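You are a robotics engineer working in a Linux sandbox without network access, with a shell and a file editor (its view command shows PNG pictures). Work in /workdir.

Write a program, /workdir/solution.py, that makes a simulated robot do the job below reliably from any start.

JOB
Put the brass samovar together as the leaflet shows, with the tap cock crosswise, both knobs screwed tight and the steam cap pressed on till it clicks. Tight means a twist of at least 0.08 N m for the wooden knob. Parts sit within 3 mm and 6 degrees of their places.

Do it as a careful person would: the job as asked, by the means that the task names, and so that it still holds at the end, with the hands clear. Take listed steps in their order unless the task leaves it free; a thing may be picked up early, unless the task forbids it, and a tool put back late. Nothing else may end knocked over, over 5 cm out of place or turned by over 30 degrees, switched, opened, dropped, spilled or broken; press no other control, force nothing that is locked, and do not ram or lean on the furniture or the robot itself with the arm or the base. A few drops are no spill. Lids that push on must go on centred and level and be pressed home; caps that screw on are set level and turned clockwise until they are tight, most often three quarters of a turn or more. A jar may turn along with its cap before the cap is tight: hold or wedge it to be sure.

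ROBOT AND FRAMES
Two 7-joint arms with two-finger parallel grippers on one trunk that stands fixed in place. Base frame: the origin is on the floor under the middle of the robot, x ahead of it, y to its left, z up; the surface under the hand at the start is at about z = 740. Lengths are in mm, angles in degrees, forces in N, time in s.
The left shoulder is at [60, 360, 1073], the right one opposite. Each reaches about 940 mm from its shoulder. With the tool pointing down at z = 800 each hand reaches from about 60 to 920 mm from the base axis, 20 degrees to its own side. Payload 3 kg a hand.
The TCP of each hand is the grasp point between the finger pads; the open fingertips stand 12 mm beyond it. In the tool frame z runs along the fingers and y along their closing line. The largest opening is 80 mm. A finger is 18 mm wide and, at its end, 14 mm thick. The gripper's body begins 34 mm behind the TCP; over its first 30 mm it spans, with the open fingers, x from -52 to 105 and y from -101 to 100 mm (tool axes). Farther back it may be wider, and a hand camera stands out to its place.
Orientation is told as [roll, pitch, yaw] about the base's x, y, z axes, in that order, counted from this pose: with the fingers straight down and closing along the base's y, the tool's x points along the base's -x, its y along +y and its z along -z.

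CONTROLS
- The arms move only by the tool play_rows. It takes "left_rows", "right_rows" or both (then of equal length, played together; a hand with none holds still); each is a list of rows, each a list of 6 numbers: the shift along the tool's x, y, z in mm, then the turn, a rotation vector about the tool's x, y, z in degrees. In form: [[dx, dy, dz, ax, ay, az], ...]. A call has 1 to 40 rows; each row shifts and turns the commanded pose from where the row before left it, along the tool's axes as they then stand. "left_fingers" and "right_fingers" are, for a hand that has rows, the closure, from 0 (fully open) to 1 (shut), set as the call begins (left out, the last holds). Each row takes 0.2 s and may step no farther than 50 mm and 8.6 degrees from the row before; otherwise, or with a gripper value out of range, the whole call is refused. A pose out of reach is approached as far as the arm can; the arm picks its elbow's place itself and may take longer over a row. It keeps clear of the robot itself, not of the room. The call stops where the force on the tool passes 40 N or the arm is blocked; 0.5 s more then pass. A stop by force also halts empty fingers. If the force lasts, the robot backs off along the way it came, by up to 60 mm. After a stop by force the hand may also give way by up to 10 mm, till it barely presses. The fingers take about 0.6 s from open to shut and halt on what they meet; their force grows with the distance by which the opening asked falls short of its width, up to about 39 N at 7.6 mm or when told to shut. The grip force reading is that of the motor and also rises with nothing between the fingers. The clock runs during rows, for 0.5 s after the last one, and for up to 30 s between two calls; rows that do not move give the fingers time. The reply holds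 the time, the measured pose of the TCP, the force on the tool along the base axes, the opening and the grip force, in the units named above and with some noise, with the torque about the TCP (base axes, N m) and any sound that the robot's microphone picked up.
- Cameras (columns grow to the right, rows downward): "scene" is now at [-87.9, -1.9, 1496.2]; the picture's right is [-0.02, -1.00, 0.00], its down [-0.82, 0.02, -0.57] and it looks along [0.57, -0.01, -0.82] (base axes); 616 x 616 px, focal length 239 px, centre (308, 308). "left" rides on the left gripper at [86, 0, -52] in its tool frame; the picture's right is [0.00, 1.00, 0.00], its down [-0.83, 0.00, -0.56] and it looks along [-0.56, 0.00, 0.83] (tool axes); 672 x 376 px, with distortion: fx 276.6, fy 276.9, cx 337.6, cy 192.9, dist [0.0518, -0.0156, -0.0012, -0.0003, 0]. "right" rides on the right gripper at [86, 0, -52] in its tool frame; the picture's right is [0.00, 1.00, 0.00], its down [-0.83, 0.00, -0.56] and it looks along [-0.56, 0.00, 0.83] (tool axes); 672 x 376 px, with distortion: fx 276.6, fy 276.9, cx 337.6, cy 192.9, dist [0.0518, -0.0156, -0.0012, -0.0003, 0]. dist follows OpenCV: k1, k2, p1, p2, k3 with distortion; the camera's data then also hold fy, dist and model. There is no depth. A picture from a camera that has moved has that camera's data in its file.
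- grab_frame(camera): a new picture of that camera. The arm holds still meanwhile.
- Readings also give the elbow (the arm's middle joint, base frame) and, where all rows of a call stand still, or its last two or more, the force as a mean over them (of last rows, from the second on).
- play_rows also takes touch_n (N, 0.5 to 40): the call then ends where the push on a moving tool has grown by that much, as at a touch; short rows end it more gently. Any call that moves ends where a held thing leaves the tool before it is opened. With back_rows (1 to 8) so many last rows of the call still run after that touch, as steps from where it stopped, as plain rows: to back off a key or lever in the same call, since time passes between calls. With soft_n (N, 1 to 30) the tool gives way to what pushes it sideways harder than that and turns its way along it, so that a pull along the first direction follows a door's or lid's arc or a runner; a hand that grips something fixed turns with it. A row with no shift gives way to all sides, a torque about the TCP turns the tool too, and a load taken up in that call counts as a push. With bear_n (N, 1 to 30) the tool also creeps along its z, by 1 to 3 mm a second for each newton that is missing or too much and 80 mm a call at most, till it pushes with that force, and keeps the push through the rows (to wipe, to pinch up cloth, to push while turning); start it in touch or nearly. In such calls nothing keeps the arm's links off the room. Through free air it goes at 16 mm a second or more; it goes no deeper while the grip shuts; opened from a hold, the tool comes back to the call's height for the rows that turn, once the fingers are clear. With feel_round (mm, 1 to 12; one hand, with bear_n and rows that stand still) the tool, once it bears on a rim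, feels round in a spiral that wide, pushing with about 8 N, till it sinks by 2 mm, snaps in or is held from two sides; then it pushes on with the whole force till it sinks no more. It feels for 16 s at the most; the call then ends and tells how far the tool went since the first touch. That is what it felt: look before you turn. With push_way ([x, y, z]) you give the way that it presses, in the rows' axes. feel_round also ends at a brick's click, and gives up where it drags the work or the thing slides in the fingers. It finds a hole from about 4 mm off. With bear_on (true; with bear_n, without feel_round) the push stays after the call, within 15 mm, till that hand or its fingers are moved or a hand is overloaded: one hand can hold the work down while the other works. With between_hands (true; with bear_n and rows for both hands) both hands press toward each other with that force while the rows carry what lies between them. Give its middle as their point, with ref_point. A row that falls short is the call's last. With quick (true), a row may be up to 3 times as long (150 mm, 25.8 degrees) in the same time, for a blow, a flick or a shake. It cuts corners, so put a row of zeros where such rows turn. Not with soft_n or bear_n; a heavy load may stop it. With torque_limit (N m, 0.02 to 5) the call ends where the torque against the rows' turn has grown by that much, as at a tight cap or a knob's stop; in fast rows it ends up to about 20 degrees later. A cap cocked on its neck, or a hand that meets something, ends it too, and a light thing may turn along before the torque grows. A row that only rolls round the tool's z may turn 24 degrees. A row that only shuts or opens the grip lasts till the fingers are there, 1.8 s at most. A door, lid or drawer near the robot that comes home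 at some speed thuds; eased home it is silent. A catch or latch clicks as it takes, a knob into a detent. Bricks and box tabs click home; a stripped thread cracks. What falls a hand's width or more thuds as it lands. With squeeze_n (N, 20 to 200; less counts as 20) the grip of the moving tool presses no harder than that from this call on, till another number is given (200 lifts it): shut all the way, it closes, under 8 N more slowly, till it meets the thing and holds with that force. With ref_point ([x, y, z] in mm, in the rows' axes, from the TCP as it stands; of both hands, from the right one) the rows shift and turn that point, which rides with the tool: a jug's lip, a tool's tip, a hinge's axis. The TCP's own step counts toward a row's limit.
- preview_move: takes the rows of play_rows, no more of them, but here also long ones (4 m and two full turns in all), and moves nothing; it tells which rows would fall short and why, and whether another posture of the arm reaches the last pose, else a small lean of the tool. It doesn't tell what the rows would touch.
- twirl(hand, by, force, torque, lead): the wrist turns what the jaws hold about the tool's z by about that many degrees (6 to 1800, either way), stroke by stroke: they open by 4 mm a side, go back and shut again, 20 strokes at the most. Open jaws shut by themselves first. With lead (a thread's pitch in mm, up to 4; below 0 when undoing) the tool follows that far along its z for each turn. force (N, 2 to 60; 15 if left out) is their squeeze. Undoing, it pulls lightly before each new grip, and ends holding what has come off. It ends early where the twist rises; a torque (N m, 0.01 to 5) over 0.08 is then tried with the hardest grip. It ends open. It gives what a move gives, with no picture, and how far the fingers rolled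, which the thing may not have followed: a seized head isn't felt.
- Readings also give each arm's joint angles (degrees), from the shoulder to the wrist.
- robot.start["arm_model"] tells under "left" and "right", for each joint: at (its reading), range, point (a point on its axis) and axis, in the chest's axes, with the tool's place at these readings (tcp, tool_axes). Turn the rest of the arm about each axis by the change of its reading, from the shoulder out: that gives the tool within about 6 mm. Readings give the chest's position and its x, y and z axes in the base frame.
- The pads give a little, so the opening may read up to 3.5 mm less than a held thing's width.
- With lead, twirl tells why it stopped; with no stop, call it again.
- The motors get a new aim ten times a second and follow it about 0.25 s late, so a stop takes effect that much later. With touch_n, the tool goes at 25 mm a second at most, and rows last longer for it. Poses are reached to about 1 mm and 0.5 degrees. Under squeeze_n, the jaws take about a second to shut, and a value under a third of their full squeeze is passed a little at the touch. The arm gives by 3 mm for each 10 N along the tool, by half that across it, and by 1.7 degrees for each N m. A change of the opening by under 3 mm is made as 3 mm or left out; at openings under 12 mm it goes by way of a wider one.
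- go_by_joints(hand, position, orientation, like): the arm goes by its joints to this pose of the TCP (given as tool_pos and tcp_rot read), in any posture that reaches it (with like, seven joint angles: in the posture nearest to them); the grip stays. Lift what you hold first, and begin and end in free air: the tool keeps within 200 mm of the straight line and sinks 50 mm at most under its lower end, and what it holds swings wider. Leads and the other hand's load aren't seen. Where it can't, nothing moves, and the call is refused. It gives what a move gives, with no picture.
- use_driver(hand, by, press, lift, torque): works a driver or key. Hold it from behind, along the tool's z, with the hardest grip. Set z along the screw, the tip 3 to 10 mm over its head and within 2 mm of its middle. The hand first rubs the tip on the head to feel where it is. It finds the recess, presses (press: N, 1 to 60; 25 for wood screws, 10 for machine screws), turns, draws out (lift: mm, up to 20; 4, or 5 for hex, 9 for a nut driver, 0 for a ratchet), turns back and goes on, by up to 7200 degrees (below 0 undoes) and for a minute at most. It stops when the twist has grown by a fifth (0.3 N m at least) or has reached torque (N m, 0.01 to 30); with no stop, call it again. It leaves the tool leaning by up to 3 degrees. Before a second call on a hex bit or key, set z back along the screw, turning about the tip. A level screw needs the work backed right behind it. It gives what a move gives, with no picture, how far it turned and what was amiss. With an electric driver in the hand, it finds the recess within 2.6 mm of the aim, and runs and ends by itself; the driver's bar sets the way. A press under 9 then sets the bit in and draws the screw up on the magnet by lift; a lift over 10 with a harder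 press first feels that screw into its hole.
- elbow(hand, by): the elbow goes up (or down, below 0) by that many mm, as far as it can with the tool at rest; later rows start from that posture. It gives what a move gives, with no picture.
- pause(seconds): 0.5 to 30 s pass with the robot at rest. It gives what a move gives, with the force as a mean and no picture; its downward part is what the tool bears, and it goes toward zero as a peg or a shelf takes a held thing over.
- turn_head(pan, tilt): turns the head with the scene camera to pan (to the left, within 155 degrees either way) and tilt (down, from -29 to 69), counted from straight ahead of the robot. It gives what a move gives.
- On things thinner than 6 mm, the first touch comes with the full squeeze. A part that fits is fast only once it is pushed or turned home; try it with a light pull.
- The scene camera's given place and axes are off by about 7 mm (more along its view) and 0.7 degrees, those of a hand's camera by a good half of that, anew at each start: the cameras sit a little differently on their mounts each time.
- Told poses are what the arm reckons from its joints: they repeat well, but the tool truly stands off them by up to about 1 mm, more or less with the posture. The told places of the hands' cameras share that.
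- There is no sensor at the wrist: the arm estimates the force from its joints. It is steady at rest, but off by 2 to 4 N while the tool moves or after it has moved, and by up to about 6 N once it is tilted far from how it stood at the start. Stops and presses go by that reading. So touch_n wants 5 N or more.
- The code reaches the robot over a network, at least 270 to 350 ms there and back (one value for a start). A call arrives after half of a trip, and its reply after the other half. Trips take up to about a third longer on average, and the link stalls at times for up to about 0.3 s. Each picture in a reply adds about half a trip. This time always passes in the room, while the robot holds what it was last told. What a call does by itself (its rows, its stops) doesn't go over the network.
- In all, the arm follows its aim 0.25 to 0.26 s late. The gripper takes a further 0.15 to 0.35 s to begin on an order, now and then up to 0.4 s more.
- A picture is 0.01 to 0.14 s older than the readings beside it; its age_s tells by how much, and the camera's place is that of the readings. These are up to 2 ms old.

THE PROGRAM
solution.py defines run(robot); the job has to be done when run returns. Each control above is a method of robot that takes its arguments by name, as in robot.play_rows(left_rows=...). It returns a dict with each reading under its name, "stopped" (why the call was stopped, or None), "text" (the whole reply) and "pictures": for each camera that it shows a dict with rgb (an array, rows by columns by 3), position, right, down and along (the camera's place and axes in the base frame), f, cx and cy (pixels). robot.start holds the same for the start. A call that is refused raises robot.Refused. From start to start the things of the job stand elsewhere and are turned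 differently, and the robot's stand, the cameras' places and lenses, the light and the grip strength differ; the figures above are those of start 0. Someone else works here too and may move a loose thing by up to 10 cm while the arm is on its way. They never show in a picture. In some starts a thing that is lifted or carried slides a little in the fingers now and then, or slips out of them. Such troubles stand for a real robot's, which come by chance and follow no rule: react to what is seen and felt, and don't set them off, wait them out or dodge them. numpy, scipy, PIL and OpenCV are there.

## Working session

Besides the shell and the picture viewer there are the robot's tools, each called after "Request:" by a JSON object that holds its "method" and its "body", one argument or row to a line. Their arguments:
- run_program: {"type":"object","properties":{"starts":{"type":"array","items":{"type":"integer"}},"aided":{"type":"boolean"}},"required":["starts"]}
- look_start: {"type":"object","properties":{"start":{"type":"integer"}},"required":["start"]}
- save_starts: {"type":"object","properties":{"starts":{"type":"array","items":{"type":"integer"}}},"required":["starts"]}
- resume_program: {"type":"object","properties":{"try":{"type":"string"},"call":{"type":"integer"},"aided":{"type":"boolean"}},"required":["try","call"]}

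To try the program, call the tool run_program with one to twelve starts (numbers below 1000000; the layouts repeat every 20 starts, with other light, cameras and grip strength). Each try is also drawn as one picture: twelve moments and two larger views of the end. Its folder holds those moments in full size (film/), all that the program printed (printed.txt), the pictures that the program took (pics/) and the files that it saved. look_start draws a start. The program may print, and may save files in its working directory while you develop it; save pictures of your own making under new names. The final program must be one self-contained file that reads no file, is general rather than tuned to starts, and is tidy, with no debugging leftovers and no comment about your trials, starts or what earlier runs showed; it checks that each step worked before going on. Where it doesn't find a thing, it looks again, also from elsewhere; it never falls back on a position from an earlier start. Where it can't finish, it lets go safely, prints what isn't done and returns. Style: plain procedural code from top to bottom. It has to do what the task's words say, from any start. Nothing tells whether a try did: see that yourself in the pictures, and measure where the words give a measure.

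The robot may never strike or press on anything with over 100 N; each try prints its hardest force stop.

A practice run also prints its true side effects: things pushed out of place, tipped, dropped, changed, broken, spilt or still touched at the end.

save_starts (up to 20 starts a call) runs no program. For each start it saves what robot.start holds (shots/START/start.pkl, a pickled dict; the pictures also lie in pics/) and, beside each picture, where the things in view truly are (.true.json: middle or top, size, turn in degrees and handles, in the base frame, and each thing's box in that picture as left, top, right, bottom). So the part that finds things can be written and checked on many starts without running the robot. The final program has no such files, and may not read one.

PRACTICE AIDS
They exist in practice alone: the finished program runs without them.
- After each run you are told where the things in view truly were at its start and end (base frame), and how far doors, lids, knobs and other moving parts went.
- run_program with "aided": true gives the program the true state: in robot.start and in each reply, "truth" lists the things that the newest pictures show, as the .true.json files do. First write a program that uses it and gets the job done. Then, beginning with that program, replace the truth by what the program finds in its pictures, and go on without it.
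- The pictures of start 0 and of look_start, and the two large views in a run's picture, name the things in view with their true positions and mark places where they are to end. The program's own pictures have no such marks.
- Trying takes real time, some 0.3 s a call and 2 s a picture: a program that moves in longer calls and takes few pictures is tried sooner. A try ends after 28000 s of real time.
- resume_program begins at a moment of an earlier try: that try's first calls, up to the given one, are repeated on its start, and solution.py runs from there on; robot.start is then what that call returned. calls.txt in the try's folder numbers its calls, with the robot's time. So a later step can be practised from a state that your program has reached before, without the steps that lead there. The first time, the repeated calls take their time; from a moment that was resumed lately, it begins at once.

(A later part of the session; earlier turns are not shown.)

```bash
cd /workdir; cat lib.py lib2.py; echo ------; cat vis.py; echo -----; cat cal1.py
```

```text
import numpy as np, cv2, pickle
from scipy.spatial.transform import Rotation as Rot
R0=np.diag([-1.0,1,-1])
S={}
def rpy2R(r): return Rot.from_euler('xyz',r,degrees=True).as_matrix()@R0
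def R2rpy(R): return Rot.from_matrix(R@R0).as_euler('xyz',degrees=True)
def init(robot):
    S['robot']=robot; S['r']=robot.start
def note(r):
    S['r']=r; return r
def pose(h):
    r=S['r']; return np.array(r[h+'_tool_pos'],float), rpy2R(r[h+'_tcp_rot'])
def rows_to(p0,R0_,p1,R1,step=45,ang=8,nmin=1):
    rv=Rot.from_matrix(R0_.T@R1).as_rotvec()
    n=int(max(nmin,np.ceil(np.linalg.norm(p1-p0)/step),np.ceil(np.degrees(np.linalg.norm(rv))/ang)))
    rows=[];R=R0_
    for i in range(n):
        rows.append(list(R.T@(p1-p0)/n)+list(np.degrees(rv)/n))
        R=R@Rot.from_rotvec(rv/n).as_matrix()
    return [[float(x) for x in r] for r in rows]
def play(h,rows,fingers=None,**kw):
    while rows:
        a={h+'_rows':rows[:40]}
        if fingers is not None: a[h+'_fingers']=fingers
        r=note(S['robot'].play_rows(**a,**kw)); rows=rows[40:]
        if r['stopped']: print('STOP',r['stopped']); break
    return r
def move(h,p,R=None,fingers=None,step=45,ang=8,**kw):
    p0,Ra=pose(h)
    if R is None: R=Ra
    r=play(h,rows_to(p0,Ra,np.array(p,float),R,step,ang),fingers,**kw)
    q,Rq=pose(h)
    e=np.linalg.norm(q-p); ea=np.degrees(Rot.from_matrix(Rq.T@R).magnitude())
    if e>2 or ea>1: print('move err',h,np.round(p),np.round(q-p,1),round(ea,1))
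    return r
def grab(c):
    r=S['robot'].grab_frame(camera=c)
    return r['pictures'][c], r
def dump(name,obj):
    pickle.dump(obj,open(name+'.pkl','wb'))
CAMP=np.array([86,0,-52.]); CAMA=np.array([-0.5619,0,0.8272])
def truth(name=None):
    t=S['r'].get('truth')
    return t if name is None else [x for x in t if x['name']==name]
def yawR(yaw,tilt=0):
    return rpy2R([0,tilt,yaw])
def look(h,pt,dist,yaw,tilt=0,up=0):
    R=yawR(yaw,tilt)
    a=R@Rot.from_euler('y',up,degrees=True).as_matrix()@CAMA
    cam=np.array(pt,float)-a*dist
    p=cam-R@CAMP
    p0,Ra=pose(h)
    zs=max(p0[2],p[2])
    if np.linalg.norm((p-p0)[:2])>120: zs=max(zs,980)
    if zs>p0[2]+1: move(h,[p0[0],p0[1],zs])
    move(h,[p[0],p[1],zs],R)
    move(h,p,R)
    pic,r=grab(h)
    S.setdefault('shots',[]).append(dict(h=h,pic=pic,pose=pose(h),tag=S.get('tag'),q=S['r'][h+'_joint angles']))
    return pic
def shot(h,tag):
    pic,r=grab(h)
    o='left' if h=='right' else 'right'
    S.setdefault('shots',[]).append(dict(h=h,pic=pic,pose=pose(h),other=pose(o),tag=tag,truth=r.get('truth'),r={k:v for k,v in S['r'].items() if k not in('pictures','truth')}))
    return pic
def grip(h,w,n=5,**kw):
    return play(h,[[0.]*6]*n,float(np.clip(1-w/80,0,1)),**kw)
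def show(h,txt=''):
    r=S['r']; print(txt,r[h+'_tool_pos'],r[h+'_tcp_rot'],'F',r[h+'_wrist_force'],'T',r[h+'_wrist_torque'],'open',r[h+'_opening'],r[h+'_gripper_force'])
def over(h,p,R,z=1000,w=None):
    p0,_=pose(h)
    z=max(z,p[2])
    if p0[2]<z-2: move(h,[p0[0],p0[1],z])
    move(h,[p[0],p[1],z],R,None if w is None else 1-w/80)
    move(h,p,R)
CMD={}
def cmd(h):
    if h not in CMD: CMD[h]=pose(h)
    return CMD[h]
def go(h,p,R=None,w=None,step=45,ang=8,rest=0,**kw):
    p0,Ra=cmd(h)
    if R is None: R=Ra
    p=np.array(p,float)
    r=play(h,rows_to(p0,Ra,p,R,step,ang)+[[0.]*6]*rest,None if w is None else float(1-w/80),**kw)
    CMD[h]=pose(h) if r['stopped'] or 'bear_n' in kw else (p,R)
    q,Rq=pose(h); ea=np.degrees(Rot.from_matrix(Rq.T@R).magnitude())
    if not r['stopped'] and (np.linalg.norm(q-p)>2.5 or ea>1): print('go err',h,np.round(p),np.round(q-p,1),round(ea,1))
    return r
def via(h,p,R,z=1000,w=None):
    p0,_=cmd(h); z=max(z,p[2])
    if p0[2]<z-2: go(h,[p0[0],p0[1],z],step=30)
    go(h,[p[0],p[1],z],R,w)
    if z>p[2]: go(h,p,R,step=30)
def tr(*names):
    for t in S['r']['truth']:
        if any(n in t['name'] for n in names): print('   TRUE',t['name'],t['centre'],t['yaw'],t['tilt'],t['foot_top_z'],{k:v for k,v in t.items() if k not in('name','centre','yaw','tilt','foot_top_z','size','box')})
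def extra(r=None):
    r=r or S['r']
    print('   TEXT',[l for l in r['text'].split('\n') if not l.startswith(('left_','right_','chest','head','clock','stops so'))])
def U(deg): return np.array([np.cos(np.radians(deg)),np.sin(np.radians(deg)),0])
Z=np.array([0,0,1.])
------
import numpy as np, cv2
from scipy.spatial.transform import Rotation as Rot
from scipy.optimize import least_squares
from scipy.ndimage import map_coordinates
def camera(pic,cal=np.zeros(6)):
    A=np.array([pic['right'],pic['down'],pic['along']],float).T
    u,_,v=np.linalg.svd(A); A=u@v
    return np.array(pic['position'])+A@cal[:3], A@Rot.from_rotvec(np.radians(cal[3:6])).as_matrix()
def project(pic,P,cal=np.zeros(6)):
    C,A=camera(pic,cal)
    q=(np.asarray(P,float)-C)@A
    x=q[...,0]/q[...,2]; y=q[...,1]/q[...,2]
    if 'dist' in pic:
        k1,k2,p1,p2,k3=pic['dist']; r2=x*x+y*y; g=1+r2*(k1+r2*(k2+r2*k3))
        x,y=x*g+2*p1*x*y+p2*(r2+2*x*x), y*g+p1*(r2+2*y*y)+2*p2*x*y
    e=np.r_[cal[6:],np.zeros(4)]; z=1+e[0]/100+e[3]/100*(x*x+y*y)
    return np.stack([z*pic['f']*x+pic['cx']+e[1],z*pic.get('fy',pic['f'])*y+pic['cy']+e[2]],-1)
OFF=0.0
def rays(pic,uv,cal=np.zeros(6)):
    C,A=camera(pic,cal)
    e=np.r_[cal[6:],np.zeros(4)]; z=1+e[0]/100
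    K=np.array([[z*pic['f'],0,pic['cx']+e[1]],[0,z*pic.get('fy',pic['f']),pic['cy']+e[2]],[0,0,1]])
    n=cv2.undistortPoints(np.asarray(uv,float).reshape(-1,1,2),K,np.array(pic.get('dist',np.zeros(5)))).reshape(-1,2)
    d=np.c_[n,np.ones(len(n))]@A.T
    return C,d/np.linalg.norm(d,axis=1)[:,None]
def onplane(pic,uv,z,cal=np.zeros(6)):
    C,d=rays(pic,uv,cal); return C+d*((z-C[2])/d[:,2])[:,None]
def rectify(pic,o,ex,ey,w,h,res,cal=np.zeros(6)):
    a=(np.arange(int(w/res))+.5)*res-w/2; b=(np.arange(int(h/res))+.5)*res-h/2
    P=np.array(o)+a[None,:,None]*np.array(ex)+b[:,None,None]*np.array(ey)
    uv=project(pic,P,cal).astype(np.float32)
    return cv2.remap(pic['rgb'],uv[...,0],uv[...,1],cv2.INTER_CUBIC)
def warm(pic):
    im=pic['rgb'].astype(np.float32); return im[...,0]-im[...,2]
def lum(pic): return pic['rgb'].astype(np.float32).mean(2)
def search(F,uv,n,reach,sign):
    t=np.arange(-reach-1,reach+1.01,0.25)
    Q=uv[:,None]+t[None,:,None]*n[:,None]
    v=map_coordinates(F,[Q[...,1],Q[...,0]],order=3,mode='nearest')
    g=(v[:,8:]-v[:,:-8])*sign; tt=t[4:-4]
    k=g.argmax(1); i=np.arange(len(k)); ok=(k>0)&(k<g.shape[1]-1); k=np.clip(k,1,g.shape[1]-2)
    a,b,c=g[i,k-1],g[i,k],g[i,k+1]
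    d=tt[k]+0.25*np.clip(0.5*(a-c)/np.minimum(a-2*b+c,-1e-6),-1,1)
    return d,b*ok
def circ(c,r,z,a):
    return np.stack([c[0]+r*np.cos(a),c[1]+r*np.sin(a),z+0*a],-1)
def edge_circle(pic,F,c,r,z,sign,reach,cal,arc=None,n=72):
    C,_=camera(pic,cal); a0=np.arctan2(C[1]-c[1],C[0]-c[0])
    a=a0+np.radians(np.linspace(-180,180,n,endpoint=False) if arc is None else np.linspace(arc[0],arc[1],n))
    uv=project(pic,circ(c,r,z,a),cal); t=project(pic,circ(c,r,z,a+1e-3),cal)-uv
    nn=np.c_[t[:,1],-t[:,0]]; nn/=np.linalg.norm(nn,axis=1)[:,None]
    nn*=np.sign(((project(pic,circ(c,r+.1,z,a),cal)-uv)*nn).sum(1))[:,None]
    d,w=search(F,uv,nn,reach,sign)
    ok=w>6
    return a[ok],(uv+d[:,None]*nn)[ok],nn[ok]
-----
import pickle,sys
from vis import *
np.set_printoptions(suppress=True,precision=2,linewidth=150)
sh=pickle.load(open('runs/004_start4/shots.pkl','rb'))
# circles: tag, r, z, sign(outward gradient of warm), arc
C=[['foot',31.5,802,1,(-100,100)],['foot',66,747,-1,(-110,110)],['lid',73,748,-1,None],['lid',22,769,1,(-70,70)],['crown',18,770,1,None],['crown',29.5,780,-1,(100,260)],['tlid',24,749,-1,None],['grate',29.5,744,-1,(60,300)],['block',7.2,770,1,None],['boiler',18.5,908,1,None],['boiler',75,875,-1,(130,230)],['teapot',24,812,-1,(150,210)]][:11]
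cen={'foot':[555,36],'lid':[680,-321],'crown':[634,-168],'tlid':[717,-495],'grate':[495,243],'block':[485,350],'boiler':[744.5,284]}
tags=list(cen)
x=np.r_[np.zeros(18),np.ravel([cen[t] for t in tags]),np.ravel([[c[1],c[2]] for c in C])].astype(float)
def un(x): return {'right':x[:9],'left':x[9:18]},dict(zip(tags,x[18:18+2*len(tags)].reshape(-1,2))),x[18+2*len(tags):].reshape(-1,2)
for it,reach in enumerate([12,8,5,4,3,2,2]):
    cal,ce,rz=un(x); obs=[]
    for k,c in enumerate(C):
        if it<2 and c[0] in('block','boiler'): continue
        for j,s in enumerate(sh):
            if s['tag']==c[0]:
                rr=reach if c[0] not in('block','boiler') else [0,0,10,6,4,3,2][it]
                obs.append((s,k,j)+edge_circle(s['pic'],warm(s['pic']),ce[c[0]],*rz[k],c[3],rr,cal[s['h']],c[4],40))
    x0=x.copy()
    def res(x,split=False):
        cal,ce,rz=un(x); o=[]
        for s,k,j,a,uv,n in obs:
            o.append(((project(s['pic'],circ(ce[C[k][0]],*rz[k],a),cal[s['h']])-uv)*n).sum(1))
        if split: return o
        return np.concatenate(o+[(x-x0)*(1 if it<2 else 0.05)])
    x=least_squares(res,x,loss='cauchy',f_scale=max(.3,reach/5)).x
    print(it,np.median(abs(res(x))))
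cal,ce,rz=un(x); print(cal,ce)
for c,v in zip(C,rz): print(c[0],v[0].round(2),(v[1]-740).round(2))
print([(o[2],round(float(np.median(abs(r))),2)) for o,r in zip(obs,res(x,True))])
pickle.dump((cal,ce),open('cal4.pkl','wb'))
```

```bash
cd /workdir; cat e5.py; echo ------; cat e7.py; echo -----; cat montage.py view2.py; ls shots/0 shots/0/pics; cat shots/0/pics/000_scene.true.json | head -c 3000
```

```text
def handover(A,B,off,H,sg):
    RA=yawR(90*sg,-45); RB=yawR(-90*sg,-45); a=-RB[:,2]
    go(A,H,RA,rest=2); show(A,'A at H')
    T=H+3*RA[:,2]+off*a
    go(B,T+a*120,RB,w=40); go(B,T+a*50,rest=2); shot(B,'ho50'); shot(A,'hoA')
    go(B,T+a*20,step=10); go(B,T,step=5,rest=2,touch_n=8); show(B,'B at'); show(A,'A'); extra(); shot(B,'ho0')
    grip(B,0); show(B,'B shut'); show(A,'A'); grip(A,40); show(B,'A open'); 
    go(B,T+a*60,step=10); shot(B,'inB')
    go(A,H+RA[:,2]*-120); go(A,[400,-380*sg,1080],yawR(0))
def run(robot):
    init(robot)
    F=np.array([555.4,35.2,0])
    L,Rt='left','right'
    via(Rt,F+Z*1000,yawR(0),1010); go(Rt,F+Z*1000,rest=2)
    go(Rt,F+Z*935,step=4,touch_n=8); show(Rt,'lid down'); grip(Rt,75); go(Rt,F+Z*1050); shot(Rt,'lid'); tr('lid','boiler')
    go(Rt,[450,-300,1050])
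    C=np.array([515,153,786.]); R=yawR(-4,-25)
    via(L,C-R[:,2]*50,R,1000,60); go(L,C,step=15,rest=2); grip(L,0); show(L,'cock'); shot(L,'cock')
    T=F+124*U(90)+Z*(794+52.5-22+46); R=yawR(-90,-25)
    go(L,C+Z*60,step=15); go(L,T+Z*40+U(90)*80,R,step=25); go(L,T+Z*32,rest=2); shot(L,'cock over'); tr('cock')
    go(L,T-Z*3,step=3,touch_n=5); show(L,'cock down'); shot(L,'cock down'); tr('cock','boiler'); grip(L,55); go(L,T-R[:,2]*70); shot(L,'cock in'); tr('cock','boiler')
    go(L,[450,350,1080],yawR(0))
    K=np.array([665.5,-55.3,753.5])
    via(Rt,K+Z*40,yawR(0),1050,32); go(Rt,K,step=10,rest=2); grip(Rt,0); show(Rt,'knob'); shot(Rt,'knob'); go(Rt,K+Z*300,step=25)
    handover(Rt,L,30,np.array([430,-50,1070.]),1); tr('knob')
    T=F+59*U(180)
    go(L,T+Z*1050,yawR(0)); go(L,T+Z*980,rest=2); shot(L,'knob over'); tr('knob')
    dump('shots',S['shots'])
    go(L,T+Z*955,step=2,touch_n=6); show(L,'knob down'); shot(L,'knob down'); tr('knob')
    dump('shots',S['shots'])
------
def handover(A,B,off,H,sg):
    RA=yawR(90*sg,-45); RB=yawR(-90*sg,-45); a=-RB[:,2]
    go(A,H,RA,rest=2); show(A,'A at H')
    T=H+3*RA[:,2]+off*a
    go(B,T+a*120,RB,w=40); go(B,T+a*50,rest=2); pass
    go(B,T+a*20,step=10); go(B,T,step=5,rest=2,touch_n=8); show(B,'B at'); show(A,'A'); extra(); 
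    grip(B,0); show(B,'B shut'); show(A,'A'); grip(A,40); show(B,'A open'); 
    go(B,T+a*60,step=10); 
    go(A,H+RA[:,2]*-120); go(A,[400,-380*sg,1080],yawR(0))

def lidpose():
    t=truth('samovar lid')[0]; return np.array(t['centre'][:2]+[0.]),t['yaw']
def still(h,txt):
    play(h,[[0.]*6]*2); show(h,txt)
def run(robot):
    init(robot)
    L,Rt='left','right'
    F,yaw=lidpose(); print(F,yaw)
    K=np.array([532-15.5,-284,753.5])
    via(Rt,K+Z*40,yawR(0),1050,34); go(Rt,K,step=10,rest=2); grip(Rt,0); go(Rt,K+Z*300,step=25)
    handover(Rt,L,31,np.array([430,-50,1070.]),1)
    T=F+59*U(yaw)
    go(L,T+Z*1050,yawR(0)); go(L,T+Z*975,rest=2); 
    go(L,T+Z*955,step=2,touch_n=6); show(L,'knob down'); 
    play(L,[[0.]*6]*8,bear_n=6); show(L,'bear'); still(L,'after'); still(L,'after'); tr('knob')
    for k in range(8):
        r=note(robot.twirl(hand=L,by=360,force=15,torque=0.12,lead=1.0)); show(L,'twirl'); extra(); tr('knob','ar lid'); print(r['clock'])
        if r['fingers rolled']<355: break
    still(L,'after')
    shot(L,'twirl'); tr('boiler')
    CMD.clear()
    go(L,T+Z*1050); show(L,'up'); CMD.clear(); go(L,[450,250,1050],yawR(-60))
    P=np.array([497.5,248,753.])-U(-60)*(11.5+3)
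    go(L,P+Z*40,w=30); go(L,P,step=10,rest=2); grip(L,0); show(L,'cap'); go(L,P+Z*300,step=25)
    handover(L,Rt,23.5,np.array([430,50,1070.]),-1); tr('cap')
    go(Rt,F+Z*1080,yawR(60)); shot(Rt,'lid'); F,yaw=lidpose()
    T=F+58*U(yaw+90)
    go(Rt,T+Z*1050,yawR(yaw+270-360 if yaw>0 else yaw+270)); go(Rt,T+Z*965,rest=2); 
    go(Rt,T+Z*935,step=2,touch_n=6); show(Rt,'cap down'); 
    for n in (10,20,28):
        r=play(Rt,[[0.]*6]*8,bear_n=n); show(Rt,'bear %d'%n); extra(); tr('cap','ar lid','boiler'); still(Rt,'after')
        if 'snap' in r['text']: break
    still(Rt,'after'); tr('ar lid')
    play(Rt,[[0,0,-1,0,0,0]]+[[0.]*6]*2); show(Rt,'1 up'); tr('ar lid')
    grip(Rt,24); show(Rt,'opened'); tr('ar lid'); CMD.clear(); go(Rt,T+Z*1030); show(Rt,'up'); shot(Rt,'end'); tr('cap','ar lid','boiler')
    CMD.clear()
    for name,p,yw,w,zs,zd in [('crown',[634.3,-168.6,770],-10,80,1010,960),('teapot',[492.8,-455.9,815],28,70,1080,1020),('tlid',[717.4,-494.9,766],0,35,1100,1040)]:
        p=np.array(p,float)
        via(Rt,p+Z*40,yawR(yw),1120,w); go(Rt,p,step=10,rest=2); grip(Rt,0); show(Rt,name)
        via(Rt,F+Z*zs,yawR(yw),zs+10); go(Rt,F+Z*zs,rest=2)
        go(Rt,F+Z*zd,step=3,touch_n=6); show(Rt,name+' down'); tr('crown','teapot'); grip(Rt,w); CMD.clear(); go(Rt,F+Z*1140); shot(Rt,name); tr('crown','teapot','boiler')
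    dump('shots',S['shots'])
-----
import sys, cv2, numpy as np
def montage(files, out, cols=2, scale=1.0, crop=None):
    ims=[]
    for f in files:
        im=cv2.imread(f) if isinstance(f,str) else f
        if crop: im=im[crop[1]:crop[3],crop[0]:crop[2]]
        if scale!=1: im=cv2.resize(im,None,fx=scale,fy=scale,interpolation=cv2.INTER_CUBIC if scale>1 else cv2.INTER_AREA)
        ims.append(im)
    h=max(i.shape[0] for i in ims); w=max(i.shape[1] for i in ims)
    rows=(len(ims)+cols-1)//cols
    M=np.zeros((rows*h,cols*w,3),np.uint8)
    for k,i in enumerate(ims):
        M[(k//cols)*h:(k//cols)*h+i.shape[0],(k%cols)*w:(k%cols)*w+i.shape[1]]=i
    cv2.imwrite(out,M)
if __name__=='__main__':
    import argparse
    a=argparse.ArgumentParser(); a.add_argument('files',nargs='+'); a.add_argument('-o',default='/tmp/m.png'); a.add_argument('-c',type=int,default=2); a.add_argument('-s',type=float,default=1); a.add_argument('--crop',type=int,nargs=4)
    a=a.parse_args(); montage(a.files,a.o,a.c,a.s,a.crop)
import pickle,sys,cv2,numpy as np
from montage import montage
sh=pickle.load(open(sys.argv[1],'rb'))
ids=[int(i) for i in sys.argv[2].split(',')] if sys.argv[2][0].isdigit() else [k for k,s in enumerate(sh) if sys.argv[2]=='all' or s['tag'] in sys.argv[2].split(',')]
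sc=float(sys.argv[3]); cols=int(sys.argv[4]); crop=[int(v) for v in sys.argv[5:9]] or [0,0,672,376]
ims=[]
for k in ids:
    s=sh[k]; im=s['pic']['rgb'][crop[1]:crop[3],crop[0]:crop[2],::-1]
    im=cv2.resize(cv2.rotate(im,cv2.ROTATE_180),None,fx=sc,fy=sc,interpolation=cv2.INTER_CUBIC if sc>1 else cv2.INTER_AREA)
    cv2.putText(im,f"{k} {s['tag']}",(3,14),0,0.45,(0,255,255),1)
    ims.append(im)
montage(ims,'/tmp/m.png',cols)
shots/0:
pics
start.pkl

shots/0/pics:
000_left.json
000_left.png
000_left.true.json
000_right.json
000_right.png
000_right.true.json
000_scene.json
000_scene.png
000_scene.true.json
{"time_s": 0.0, "things": [{"name": "samovar foot", "centre": [729.0, 130.0, 771.0], "size": [132.0, 132.0, 62.0], "yaw": -100.0, "tilt": 0, "foot_top_z": [740.0, 802.0], "box": [259, 240, 288, 267]}, {"name": "fire grate", "centre": [490.0, 236.0, 753.0], "size": [59.0, 59.0, 26.0], "yaw": 172.0, "tilt": 0, "foot_top_z": [740.0, 766.0], "box": [237, 292, 252, 304]}, {"name": "samovar boiler", "centre": [723.0, 479.0, 824.0], "size": [232.0, 239.0, 168.0], "yaw": -147.0, "tilt": 0, "foot_top_z": [740.0, 908.0], "box": [168, 226, 219, 268]}, {"name": "tap cock", "centre": [450.0, 130.0, 769.0], "size": [38.0, 19.0, 58.0], "yaw": -25.0, "tilt": 0, "foot_top_z": [740.0, 798.0], "box": [265, 295, 272, 307]}, {"name": "samovar lid", "centre": [683.0, -153.0, 754.0], "size": [146.0, 146.0, 29.0], "yaw": -3.0, "tilt": 0, "foot_top_z": [740.0, 769.0], "box": [321, 249, 353, 273]}, {"name": "samovar crown", "centre": [539.0, 109.0, 760.0], "size": [59.0, 59.0, 40.0], "yaw": 60.0, "tilt": 0, "foot_top_z": [740.0, 780.0], "box": [268, 276, 284, 294]}, {"name": "small teapot", "centre": [555.0, -382.0, 776.0], "size": [144.0, 79.0, 72.0], "yaw": 58.0, "tilt": 0, "foot_top_z": [740.0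, 812.0], "box": [380, 266, 416, 287]}, {"name": "small teapot lid", "centre": [685.0, -398.0, 755.0], "size": [48.0, 48.0, 30.0], "yaw": -121.0, "tilt": 0, "foot_top_z": [740.0, 770.0], "box": [386, 255, 397, 264]}, {"name": "wooden knob", "centre": [619.0, 240.0, 751.0], "size": [21.0, 21.0, 35.0], "yaw": 30.0, "tilt": 92, "foot_top_z": [739.0, 762.0], "box": [243, 269, 250, 277]}, {"name": "wooden knob", "centre": [748.0, 16.0, 751.0], "size": [21.0, 21.0, 35.0], "yaw": 44.0, "tilt": 92, "foot_top_z": [739.0, 762.0]}, {"name": "steam cap", "centre": [407.0, 392.0, 748.0], "size": [16.0, 16.0, 23.0], "yaw": 132.0, "tilt": 90, "foot_top_z": [740.0, 756.0]}]}
```

View /workdir/start0/pics/000_scene.png

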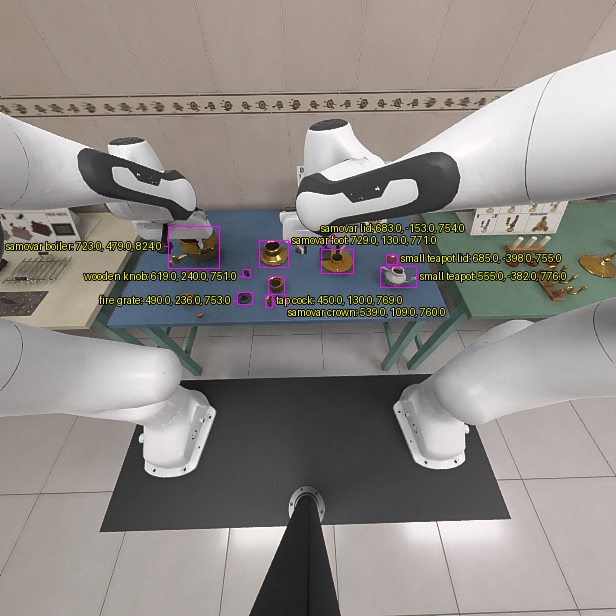

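```bash
cd /workdir; python3 view2.py runs/004_start4/shots.pkl all 0.42 6; cp /tmp/m.png /tmp/m1.png; python3 montage.py shots/*/pics/000_right.png -c 4 -s 0.6 -o /tmp/m2.png; ls pics runs/004_start4
```

```text
pics:

runs/004_start4:
calls.txt
film
film.png
pics
printed.txt
shots.pkl
solution.py
```

View /tmp/m1.png

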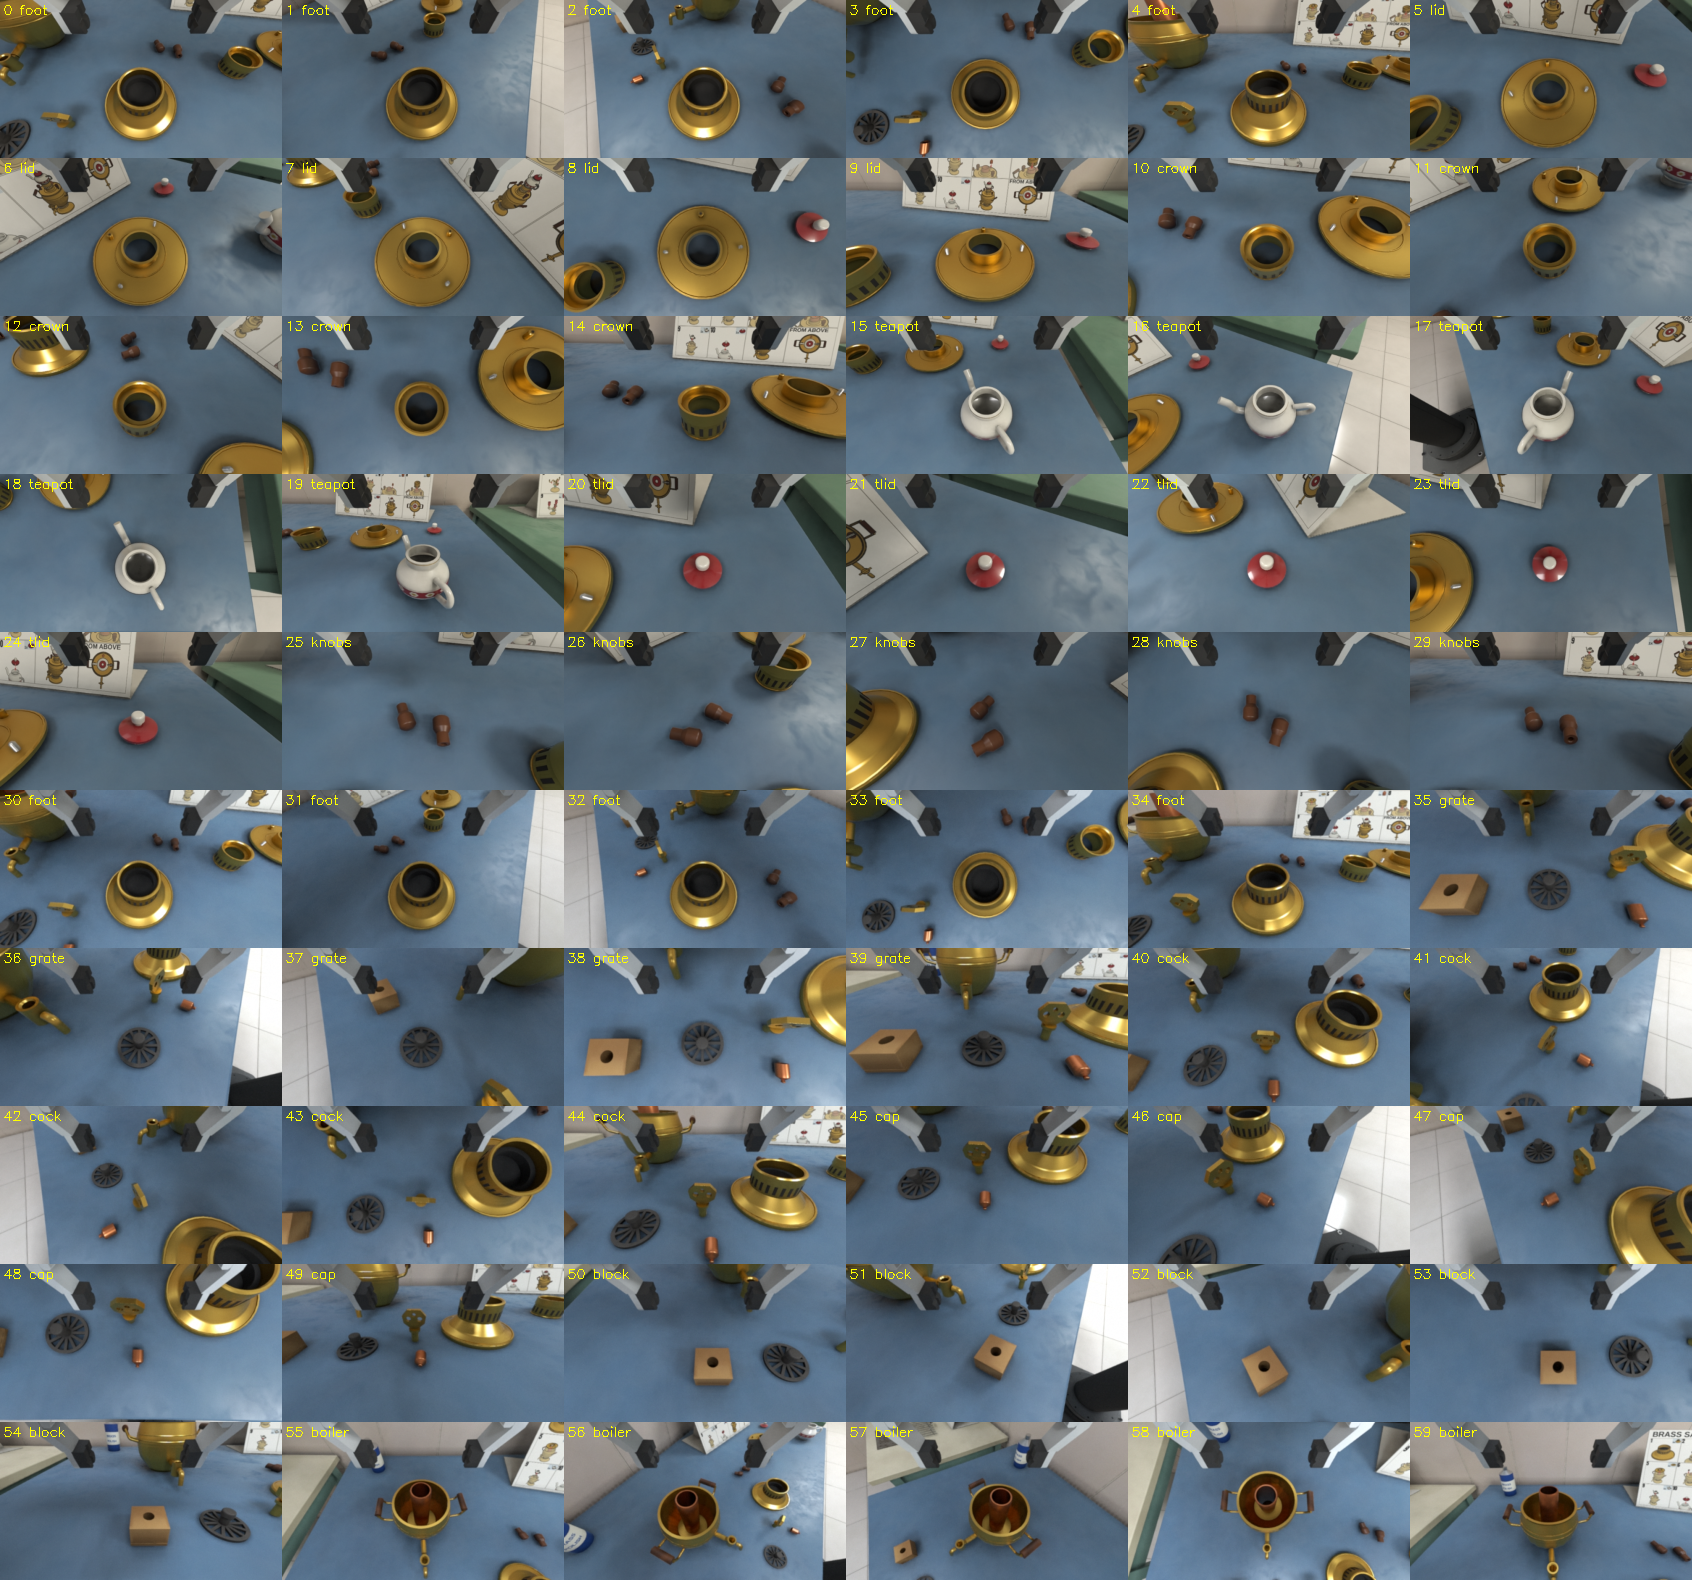

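View /tmp/m2.png

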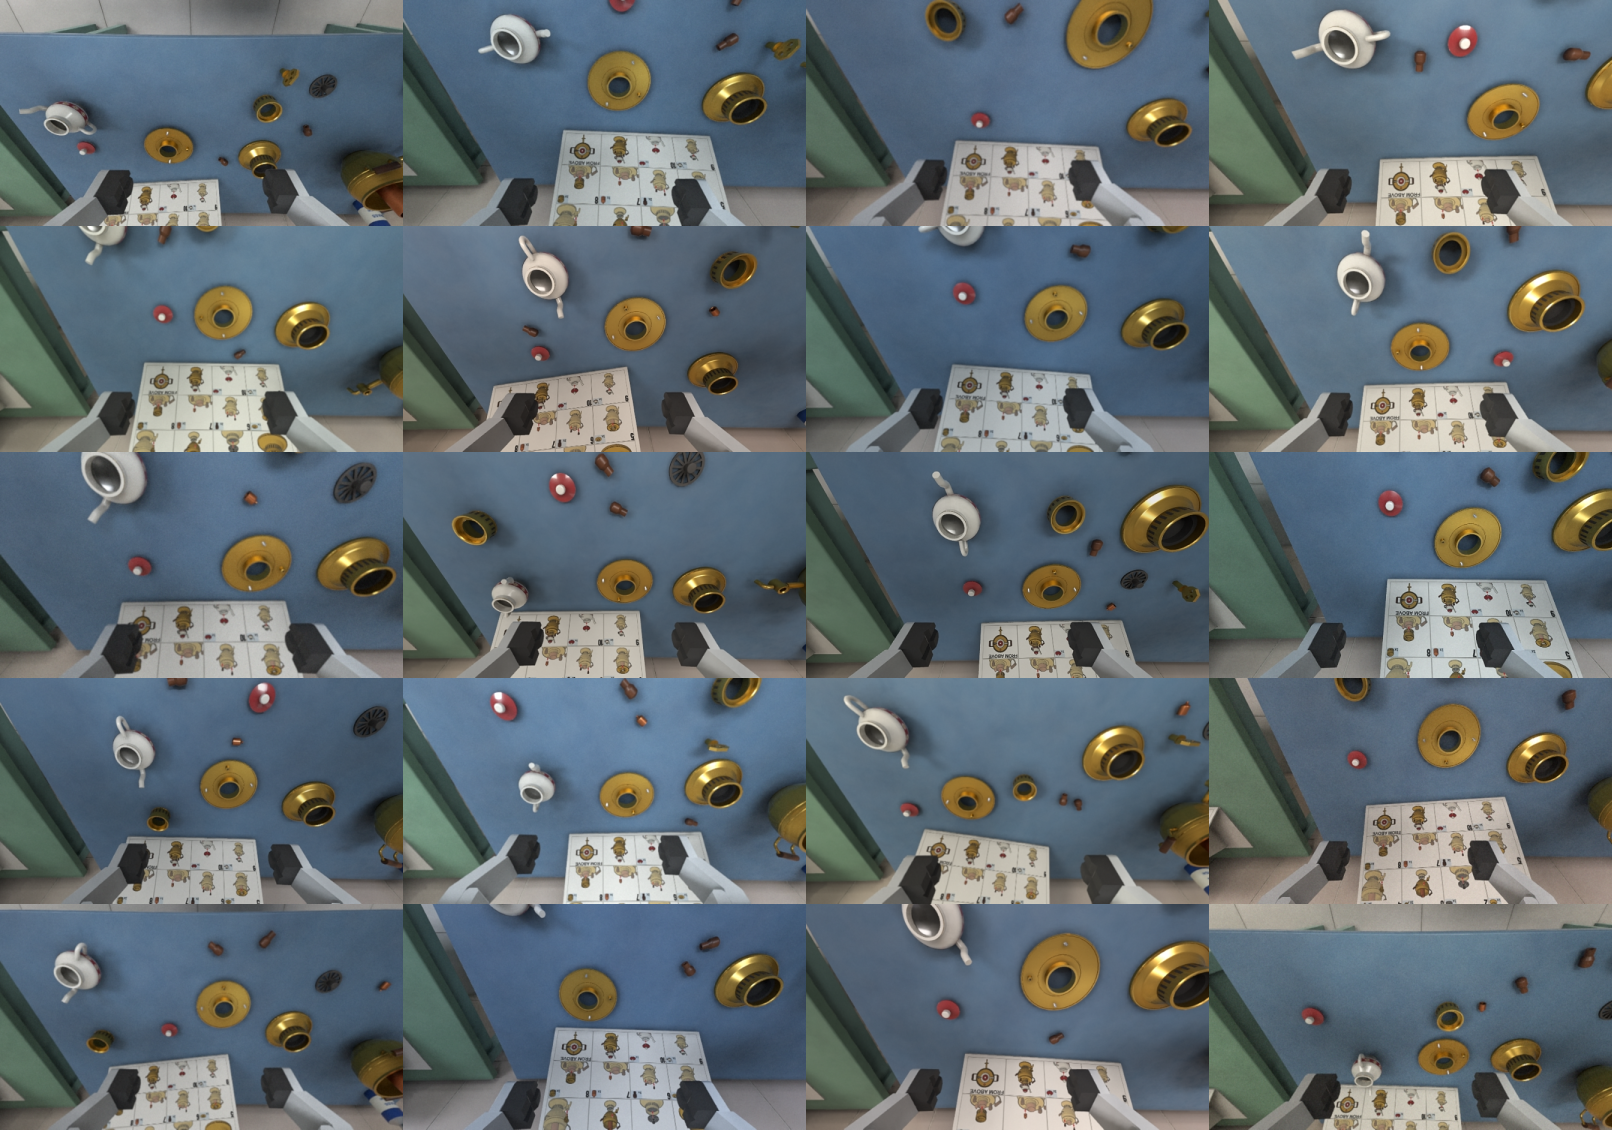

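```bash
cd /workdir; python3 -c "
import pickle,numpy as np
s=pickle.load(open('shots/3/start.pkl','rb'))
for k,v in s.items():
    if k=='pictures':
        for c,p in v.items(): print(c,{a:b for a,b in p.items() if a!='rgb'})
    elif k=='arm_model':
        for h in v:
            print(h)
            if isinstance(v[h],dict):
                for a,b in v[h].items():
                    if isinstance(b,list) and isinstance(b[0],dict):
                        for j in b: print('   ',j)
                    else: print('  ',a,b)
            else: print(v[h])
    elif k!='text': print(k,v)
for i in range(20):
    s=pickle.load(open(f'shots/{i}/start.pkl','rb'))
    print(i,s['left_tool_pos'],s['left_tcp_rot'],s['right_tool_pos'],s['right_tcp_rot'],s['chest position'],s['arm_model']['left']['joints'][1]['point'] if 'joints' in s['arm_model']['left'] else '')
"

```

```text
stopped None
clock 0.0
left_tool_pos [564.5, 116.6, 1089.7]
left_tcp_rot [0.0, 0.0, 0.0]
left_wrist_force [0.0, 0.0, 0.0]
left_wrist_torque [0.0, 0.0, 0.0]
left_opening 79.9
left_gripper_force 0.0
left_joint angles [21.2, 1.4, 4.6, 114.1, -0.1, 64.6, 25.8]
left_elbow [140.9, 321.0, 1387.0]
right_tool_pos [461.5, -266.9, 1057.9]
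right_tcp_rot [0.0, 0.0, -0.2]
right_wrist_force [0.0, 0.0, 0.0]
right_wrist_torque [0.0, 0.0, 0.0]
right_opening 79.9
right_gripper_force 0.0
right_joint angles [5.6, -22.9, 7.1, 144.4, 3.2, 58.4, 10.6]
right_elbow [11.9, -355.0, 1395.9]
chest position [0.1, 0.1, 1073.0]
chest axes [[1.0, 0.0, 0.0], [0.0, 1.0, 0.0], [0.0, 0.0, 1.0]]
head pan, tilt [-3.1, 45.7]
scene {'position': array([ -77.6,   -4.6, 1510.2]), 'right': array([-0.0537, -0.9986,  0.    ]), 'down': array([-0.7147,  0.0385, -0.6984]), 'along': array([ 0.6974, -0.0375, -0.7157]), 'f': 288.5, 'cx': 308.0, 'cy': 308.0, 'age_s': 0.022}
right {'position': array([ 374.7, -266.4, 1109.7]), 'right': array([3.2e-03, 1.0e+00, 3.0e-04]), 'down': array([ 0.8268, -0.0029,  0.5625]), 'along': array([ 0.5625, -0.0015, -0.8268]), 'f': 276.6, 'cx': 337.6, 'cy': 192.9, 'fy': 276.9, 'dist': array([ 0.0518, -0.0156, -0.0012, -0.0003,  0.    ]), 'model': 'radial', 'age_s': 0.014}
left {'position': array([ 478.7,  117.2, 1141.3]), 'right': array([1.e-03, 1.e+00, 5.e-04]), 'down': array([ 0.827 , -0.0011,  0.5622]), 'along': array([ 5.622e-01, -1.000e-04, -8.270e-01]), 'f': 276.6, 'cx': 337.6, 'cy': 192.9, 'fy': 276.9, 'dist': array([ 0.0518, -0.0156, -0.0012, -0.0003,  0.    ]), 'model': 'radial', 'age_s': 0.045}
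left
   at [21.21, 1.35, 4.56, 114.05, -0.09, 64.64, 25.76]
   range [[-164.0, 164.0], [-99.0, 99.0], [-164.0, 164.0], [6.0, 174.0], [-164.0, 164.0], [-33.0, 179.0], [-209.0, 119.0]]
   point [[60.0, 360.0, 0.0], [60.0, 360.0, 0.0], [66.9, 357.3, 315.9], [141.2, 321.4, 314.0], [485.4, 155.1, 223.8], [485.4, 155.1, 223.8], [564.5, 116.8, 116.7]]
   axis [[0.0, 0.0, -1.0], [0.3619, 0.9322, 0.0], [-0.022, 0.0085, -0.9997], [0.4348, 0.9005, -0.0019], [-0.8132, 0.3935, 0.4289], [0.4354, 0.9002, -0.0004], [0.0008, 0.0001, 1.0]]
   slides [False, False, False, False, False, False, False]
   tcp [564.4, 116.7, 16.7]
   tool_axes [[-1.0, 0.0008, 0.0008], [0.0009, 1.0, -0.0001], [-0.0008, -0.0001, -1.0]]
right
   at [5.6, -22.89, 7.07, 144.36, 3.21, 58.43, 10.61]
   range [[-164.0, 164.0], [-99.0, 99.0], [-164.0, 164.0], [6.0, 174.0], [-164.0, 164.0], [-33.0, 179.0], [-209.0, 119.0]]
   point [[60.0, -360.0, 0.0], [60.0, -360.0, 0.0], [-62.3, -372.0, 291.1], [11.8, -354.5, 323.0], [375.0, -282.9, 192.0], [375.0, -282.9, 192.0], [461.6, -267.0, 84.9]]
   axis [[0.0, 0.0, 1.0], [-0.0976, 0.9952, 0.0], [-0.3871, -0.0379, 0.9213], [-0.2097, 0.9766, -0.0479], [0.8378, 0.1542, -0.5238], [-0.1811, 0.9835, -0.0001], [-0.0004, -0.0002, -1.0]]
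   slides [False, False, False, False, False, False, False]
   tcp [461.5, -267.0, -15.1]
   tool_axes [[-1.0, 0.0031, 0.0004], [0.0031, 1.0, -0.0002], [-0.0004, -0.0002, -1.0]]
0 [499.5, 363.5, 1010.2] [0.0, 0.0, -0.1] [406.8, -56.4, 1064.0] [0.0, 0.0, 0.0] [-0.1, -0.3, 1073.0] 
1 [475.0, 340.8, 1028.6] [0.0, 0.0, 0.0] [569.2, -122.1, 1067.9] [0.0, -0.1, 0.0] [0.1, -0.2, 1072.9] 
2 [429.6, 295.1, 1092.9] [0.0, 0.0, 0.0] [620.5, -107.8, 1060.4] [0.0, 0.0, 0.0] [-0.0, -0.0, 1073.1] 
3 [564.5, 116.6, 1089.7] [0.0, 0.0, 0.0] [461.5, -266.9, 1057.9] [0.0, 0.0, -0.2] [0.1, 0.1, 1073.0] 
4 [662.2, 184.5, 1014.7] [0.0, 0.0, 0.0] [490.5, -208.2, 1083.0] [0.0, 0.1, -0.1] [0.0, 0.1, 1073.0] 
5 [610.7, 141.6, 1033.6] [0.0, 0.0, 0.0] [506.4, -334.2, 1091.6] [0.3, -0.1, -0.2] [-0.2, -0.1, 1073.0] 
6 [515.7, 445.9, 1046.0] [0.0, 0.0, 0.0] [407.6, -48.4, 1088.4] [0.0, 0.0, 0.0] [0.0, 0.1, 1073.1] 
7 [571.6, 249.9, 1023.3] [0.0, 0.0, -0.1] [550.3, -231.9, 1087.1] [0.0, 0.2, 0.0] [-0.1, -0.1, 1073.1] 
8 [622.8, 241.8, 1020.0] [0.0, -0.1, 0.0] [647.1, -228.0, 1005.3] [0.0, 0.0, 0.0] [0.0, 0.2, 1073.0] 
9 [552.4, 195.3, 1004.8] [0.0, 0.0, 0.0] [472.9, -233.0, 1036.7] [0.0, -0.1, 0.0] [0.0, 0.0, 1073.1] 
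10 [577.3, 240.8, 1077.8] [0.1, 0.1, -0.2] [616.9, -243.8, 1044.0] [0.0, 0.1, 0.0] [-0.1, 0.1, 1073.0] 
11 [531.0, 192.8, 1068.4] [0.0, 0.0, 0.0] [594.1, -324.3, 1005.5] [0.0, 0.0, 0.0] [0.3, -0.1, 1073.0] 
12 [643.4, 183.9, 1095.4] [0.0, 0.0, 0.0] [603.8, -283.5, 1084.8] [-0.1, 0.1, 0.1] [-0.1, 0.1, 1072.7] 
13 [461.6, 355.9, 1002.9] [0.0, 0.0, 0.0] [478.8, -76.6, 1049.6] [0.0, 0.1, -0.1] [-0.1, 0.0, 1072.9] 
14 [465.2, 334.4, 1001.0] [0.0, 0.0, 0.1] [587.3, -201.7, 1056.9] [0.0, 0.0, 0.0] [-0.1, -0.2, 1073.1] 
15 [551.9, 151.4, 1093.7] [-0.1, 0.0, 0.0] [506.0, -315.4, 1034.8] [0.0, 0.0, -0.2] [0.1, -0.1, 1072.9] 
16 [512.9, 167.5, 1017.1] [0.0, 0.0, 0.0] [582.1, -234.5, 1005.9] [0.0, 0.0, 0.1] [-0.1, 0.1, 1073.0] 
17 [581.2, 139.8, 1094.4] [0.0, 0.0, 0.0] [572.1, -240.5, 1040.2] [0.0, 0.0, 0.0] [0.0, 0.1, 1073.1] 
18 [619.4, 288.6, 1077.1] [0.0, 0.0, 0.0] [534.8, -242.8, 1021.6] [0.0, -0.2, 0.1] [0.1, 0.0, 1073.0] 
19 [538.2, 224.0, 1063.4] [0.0, 0.0, 0.0] [589.6, -280.4, 1045.5] [0.0, 0.0, 0.0] [-0.1, -0.0, 1073.0] 
```

```bash
cd /workdir; python3 view2.py runs/005_start4/shots.pkl all 0.5 5; cp /tmp/m.png /tmp/m1.png;  python3 view2.py runs/008_start24/shots.pkl all 0.5 5; cp /tmp/m.png /tmp/m2.png
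```

```text
(no output)
```

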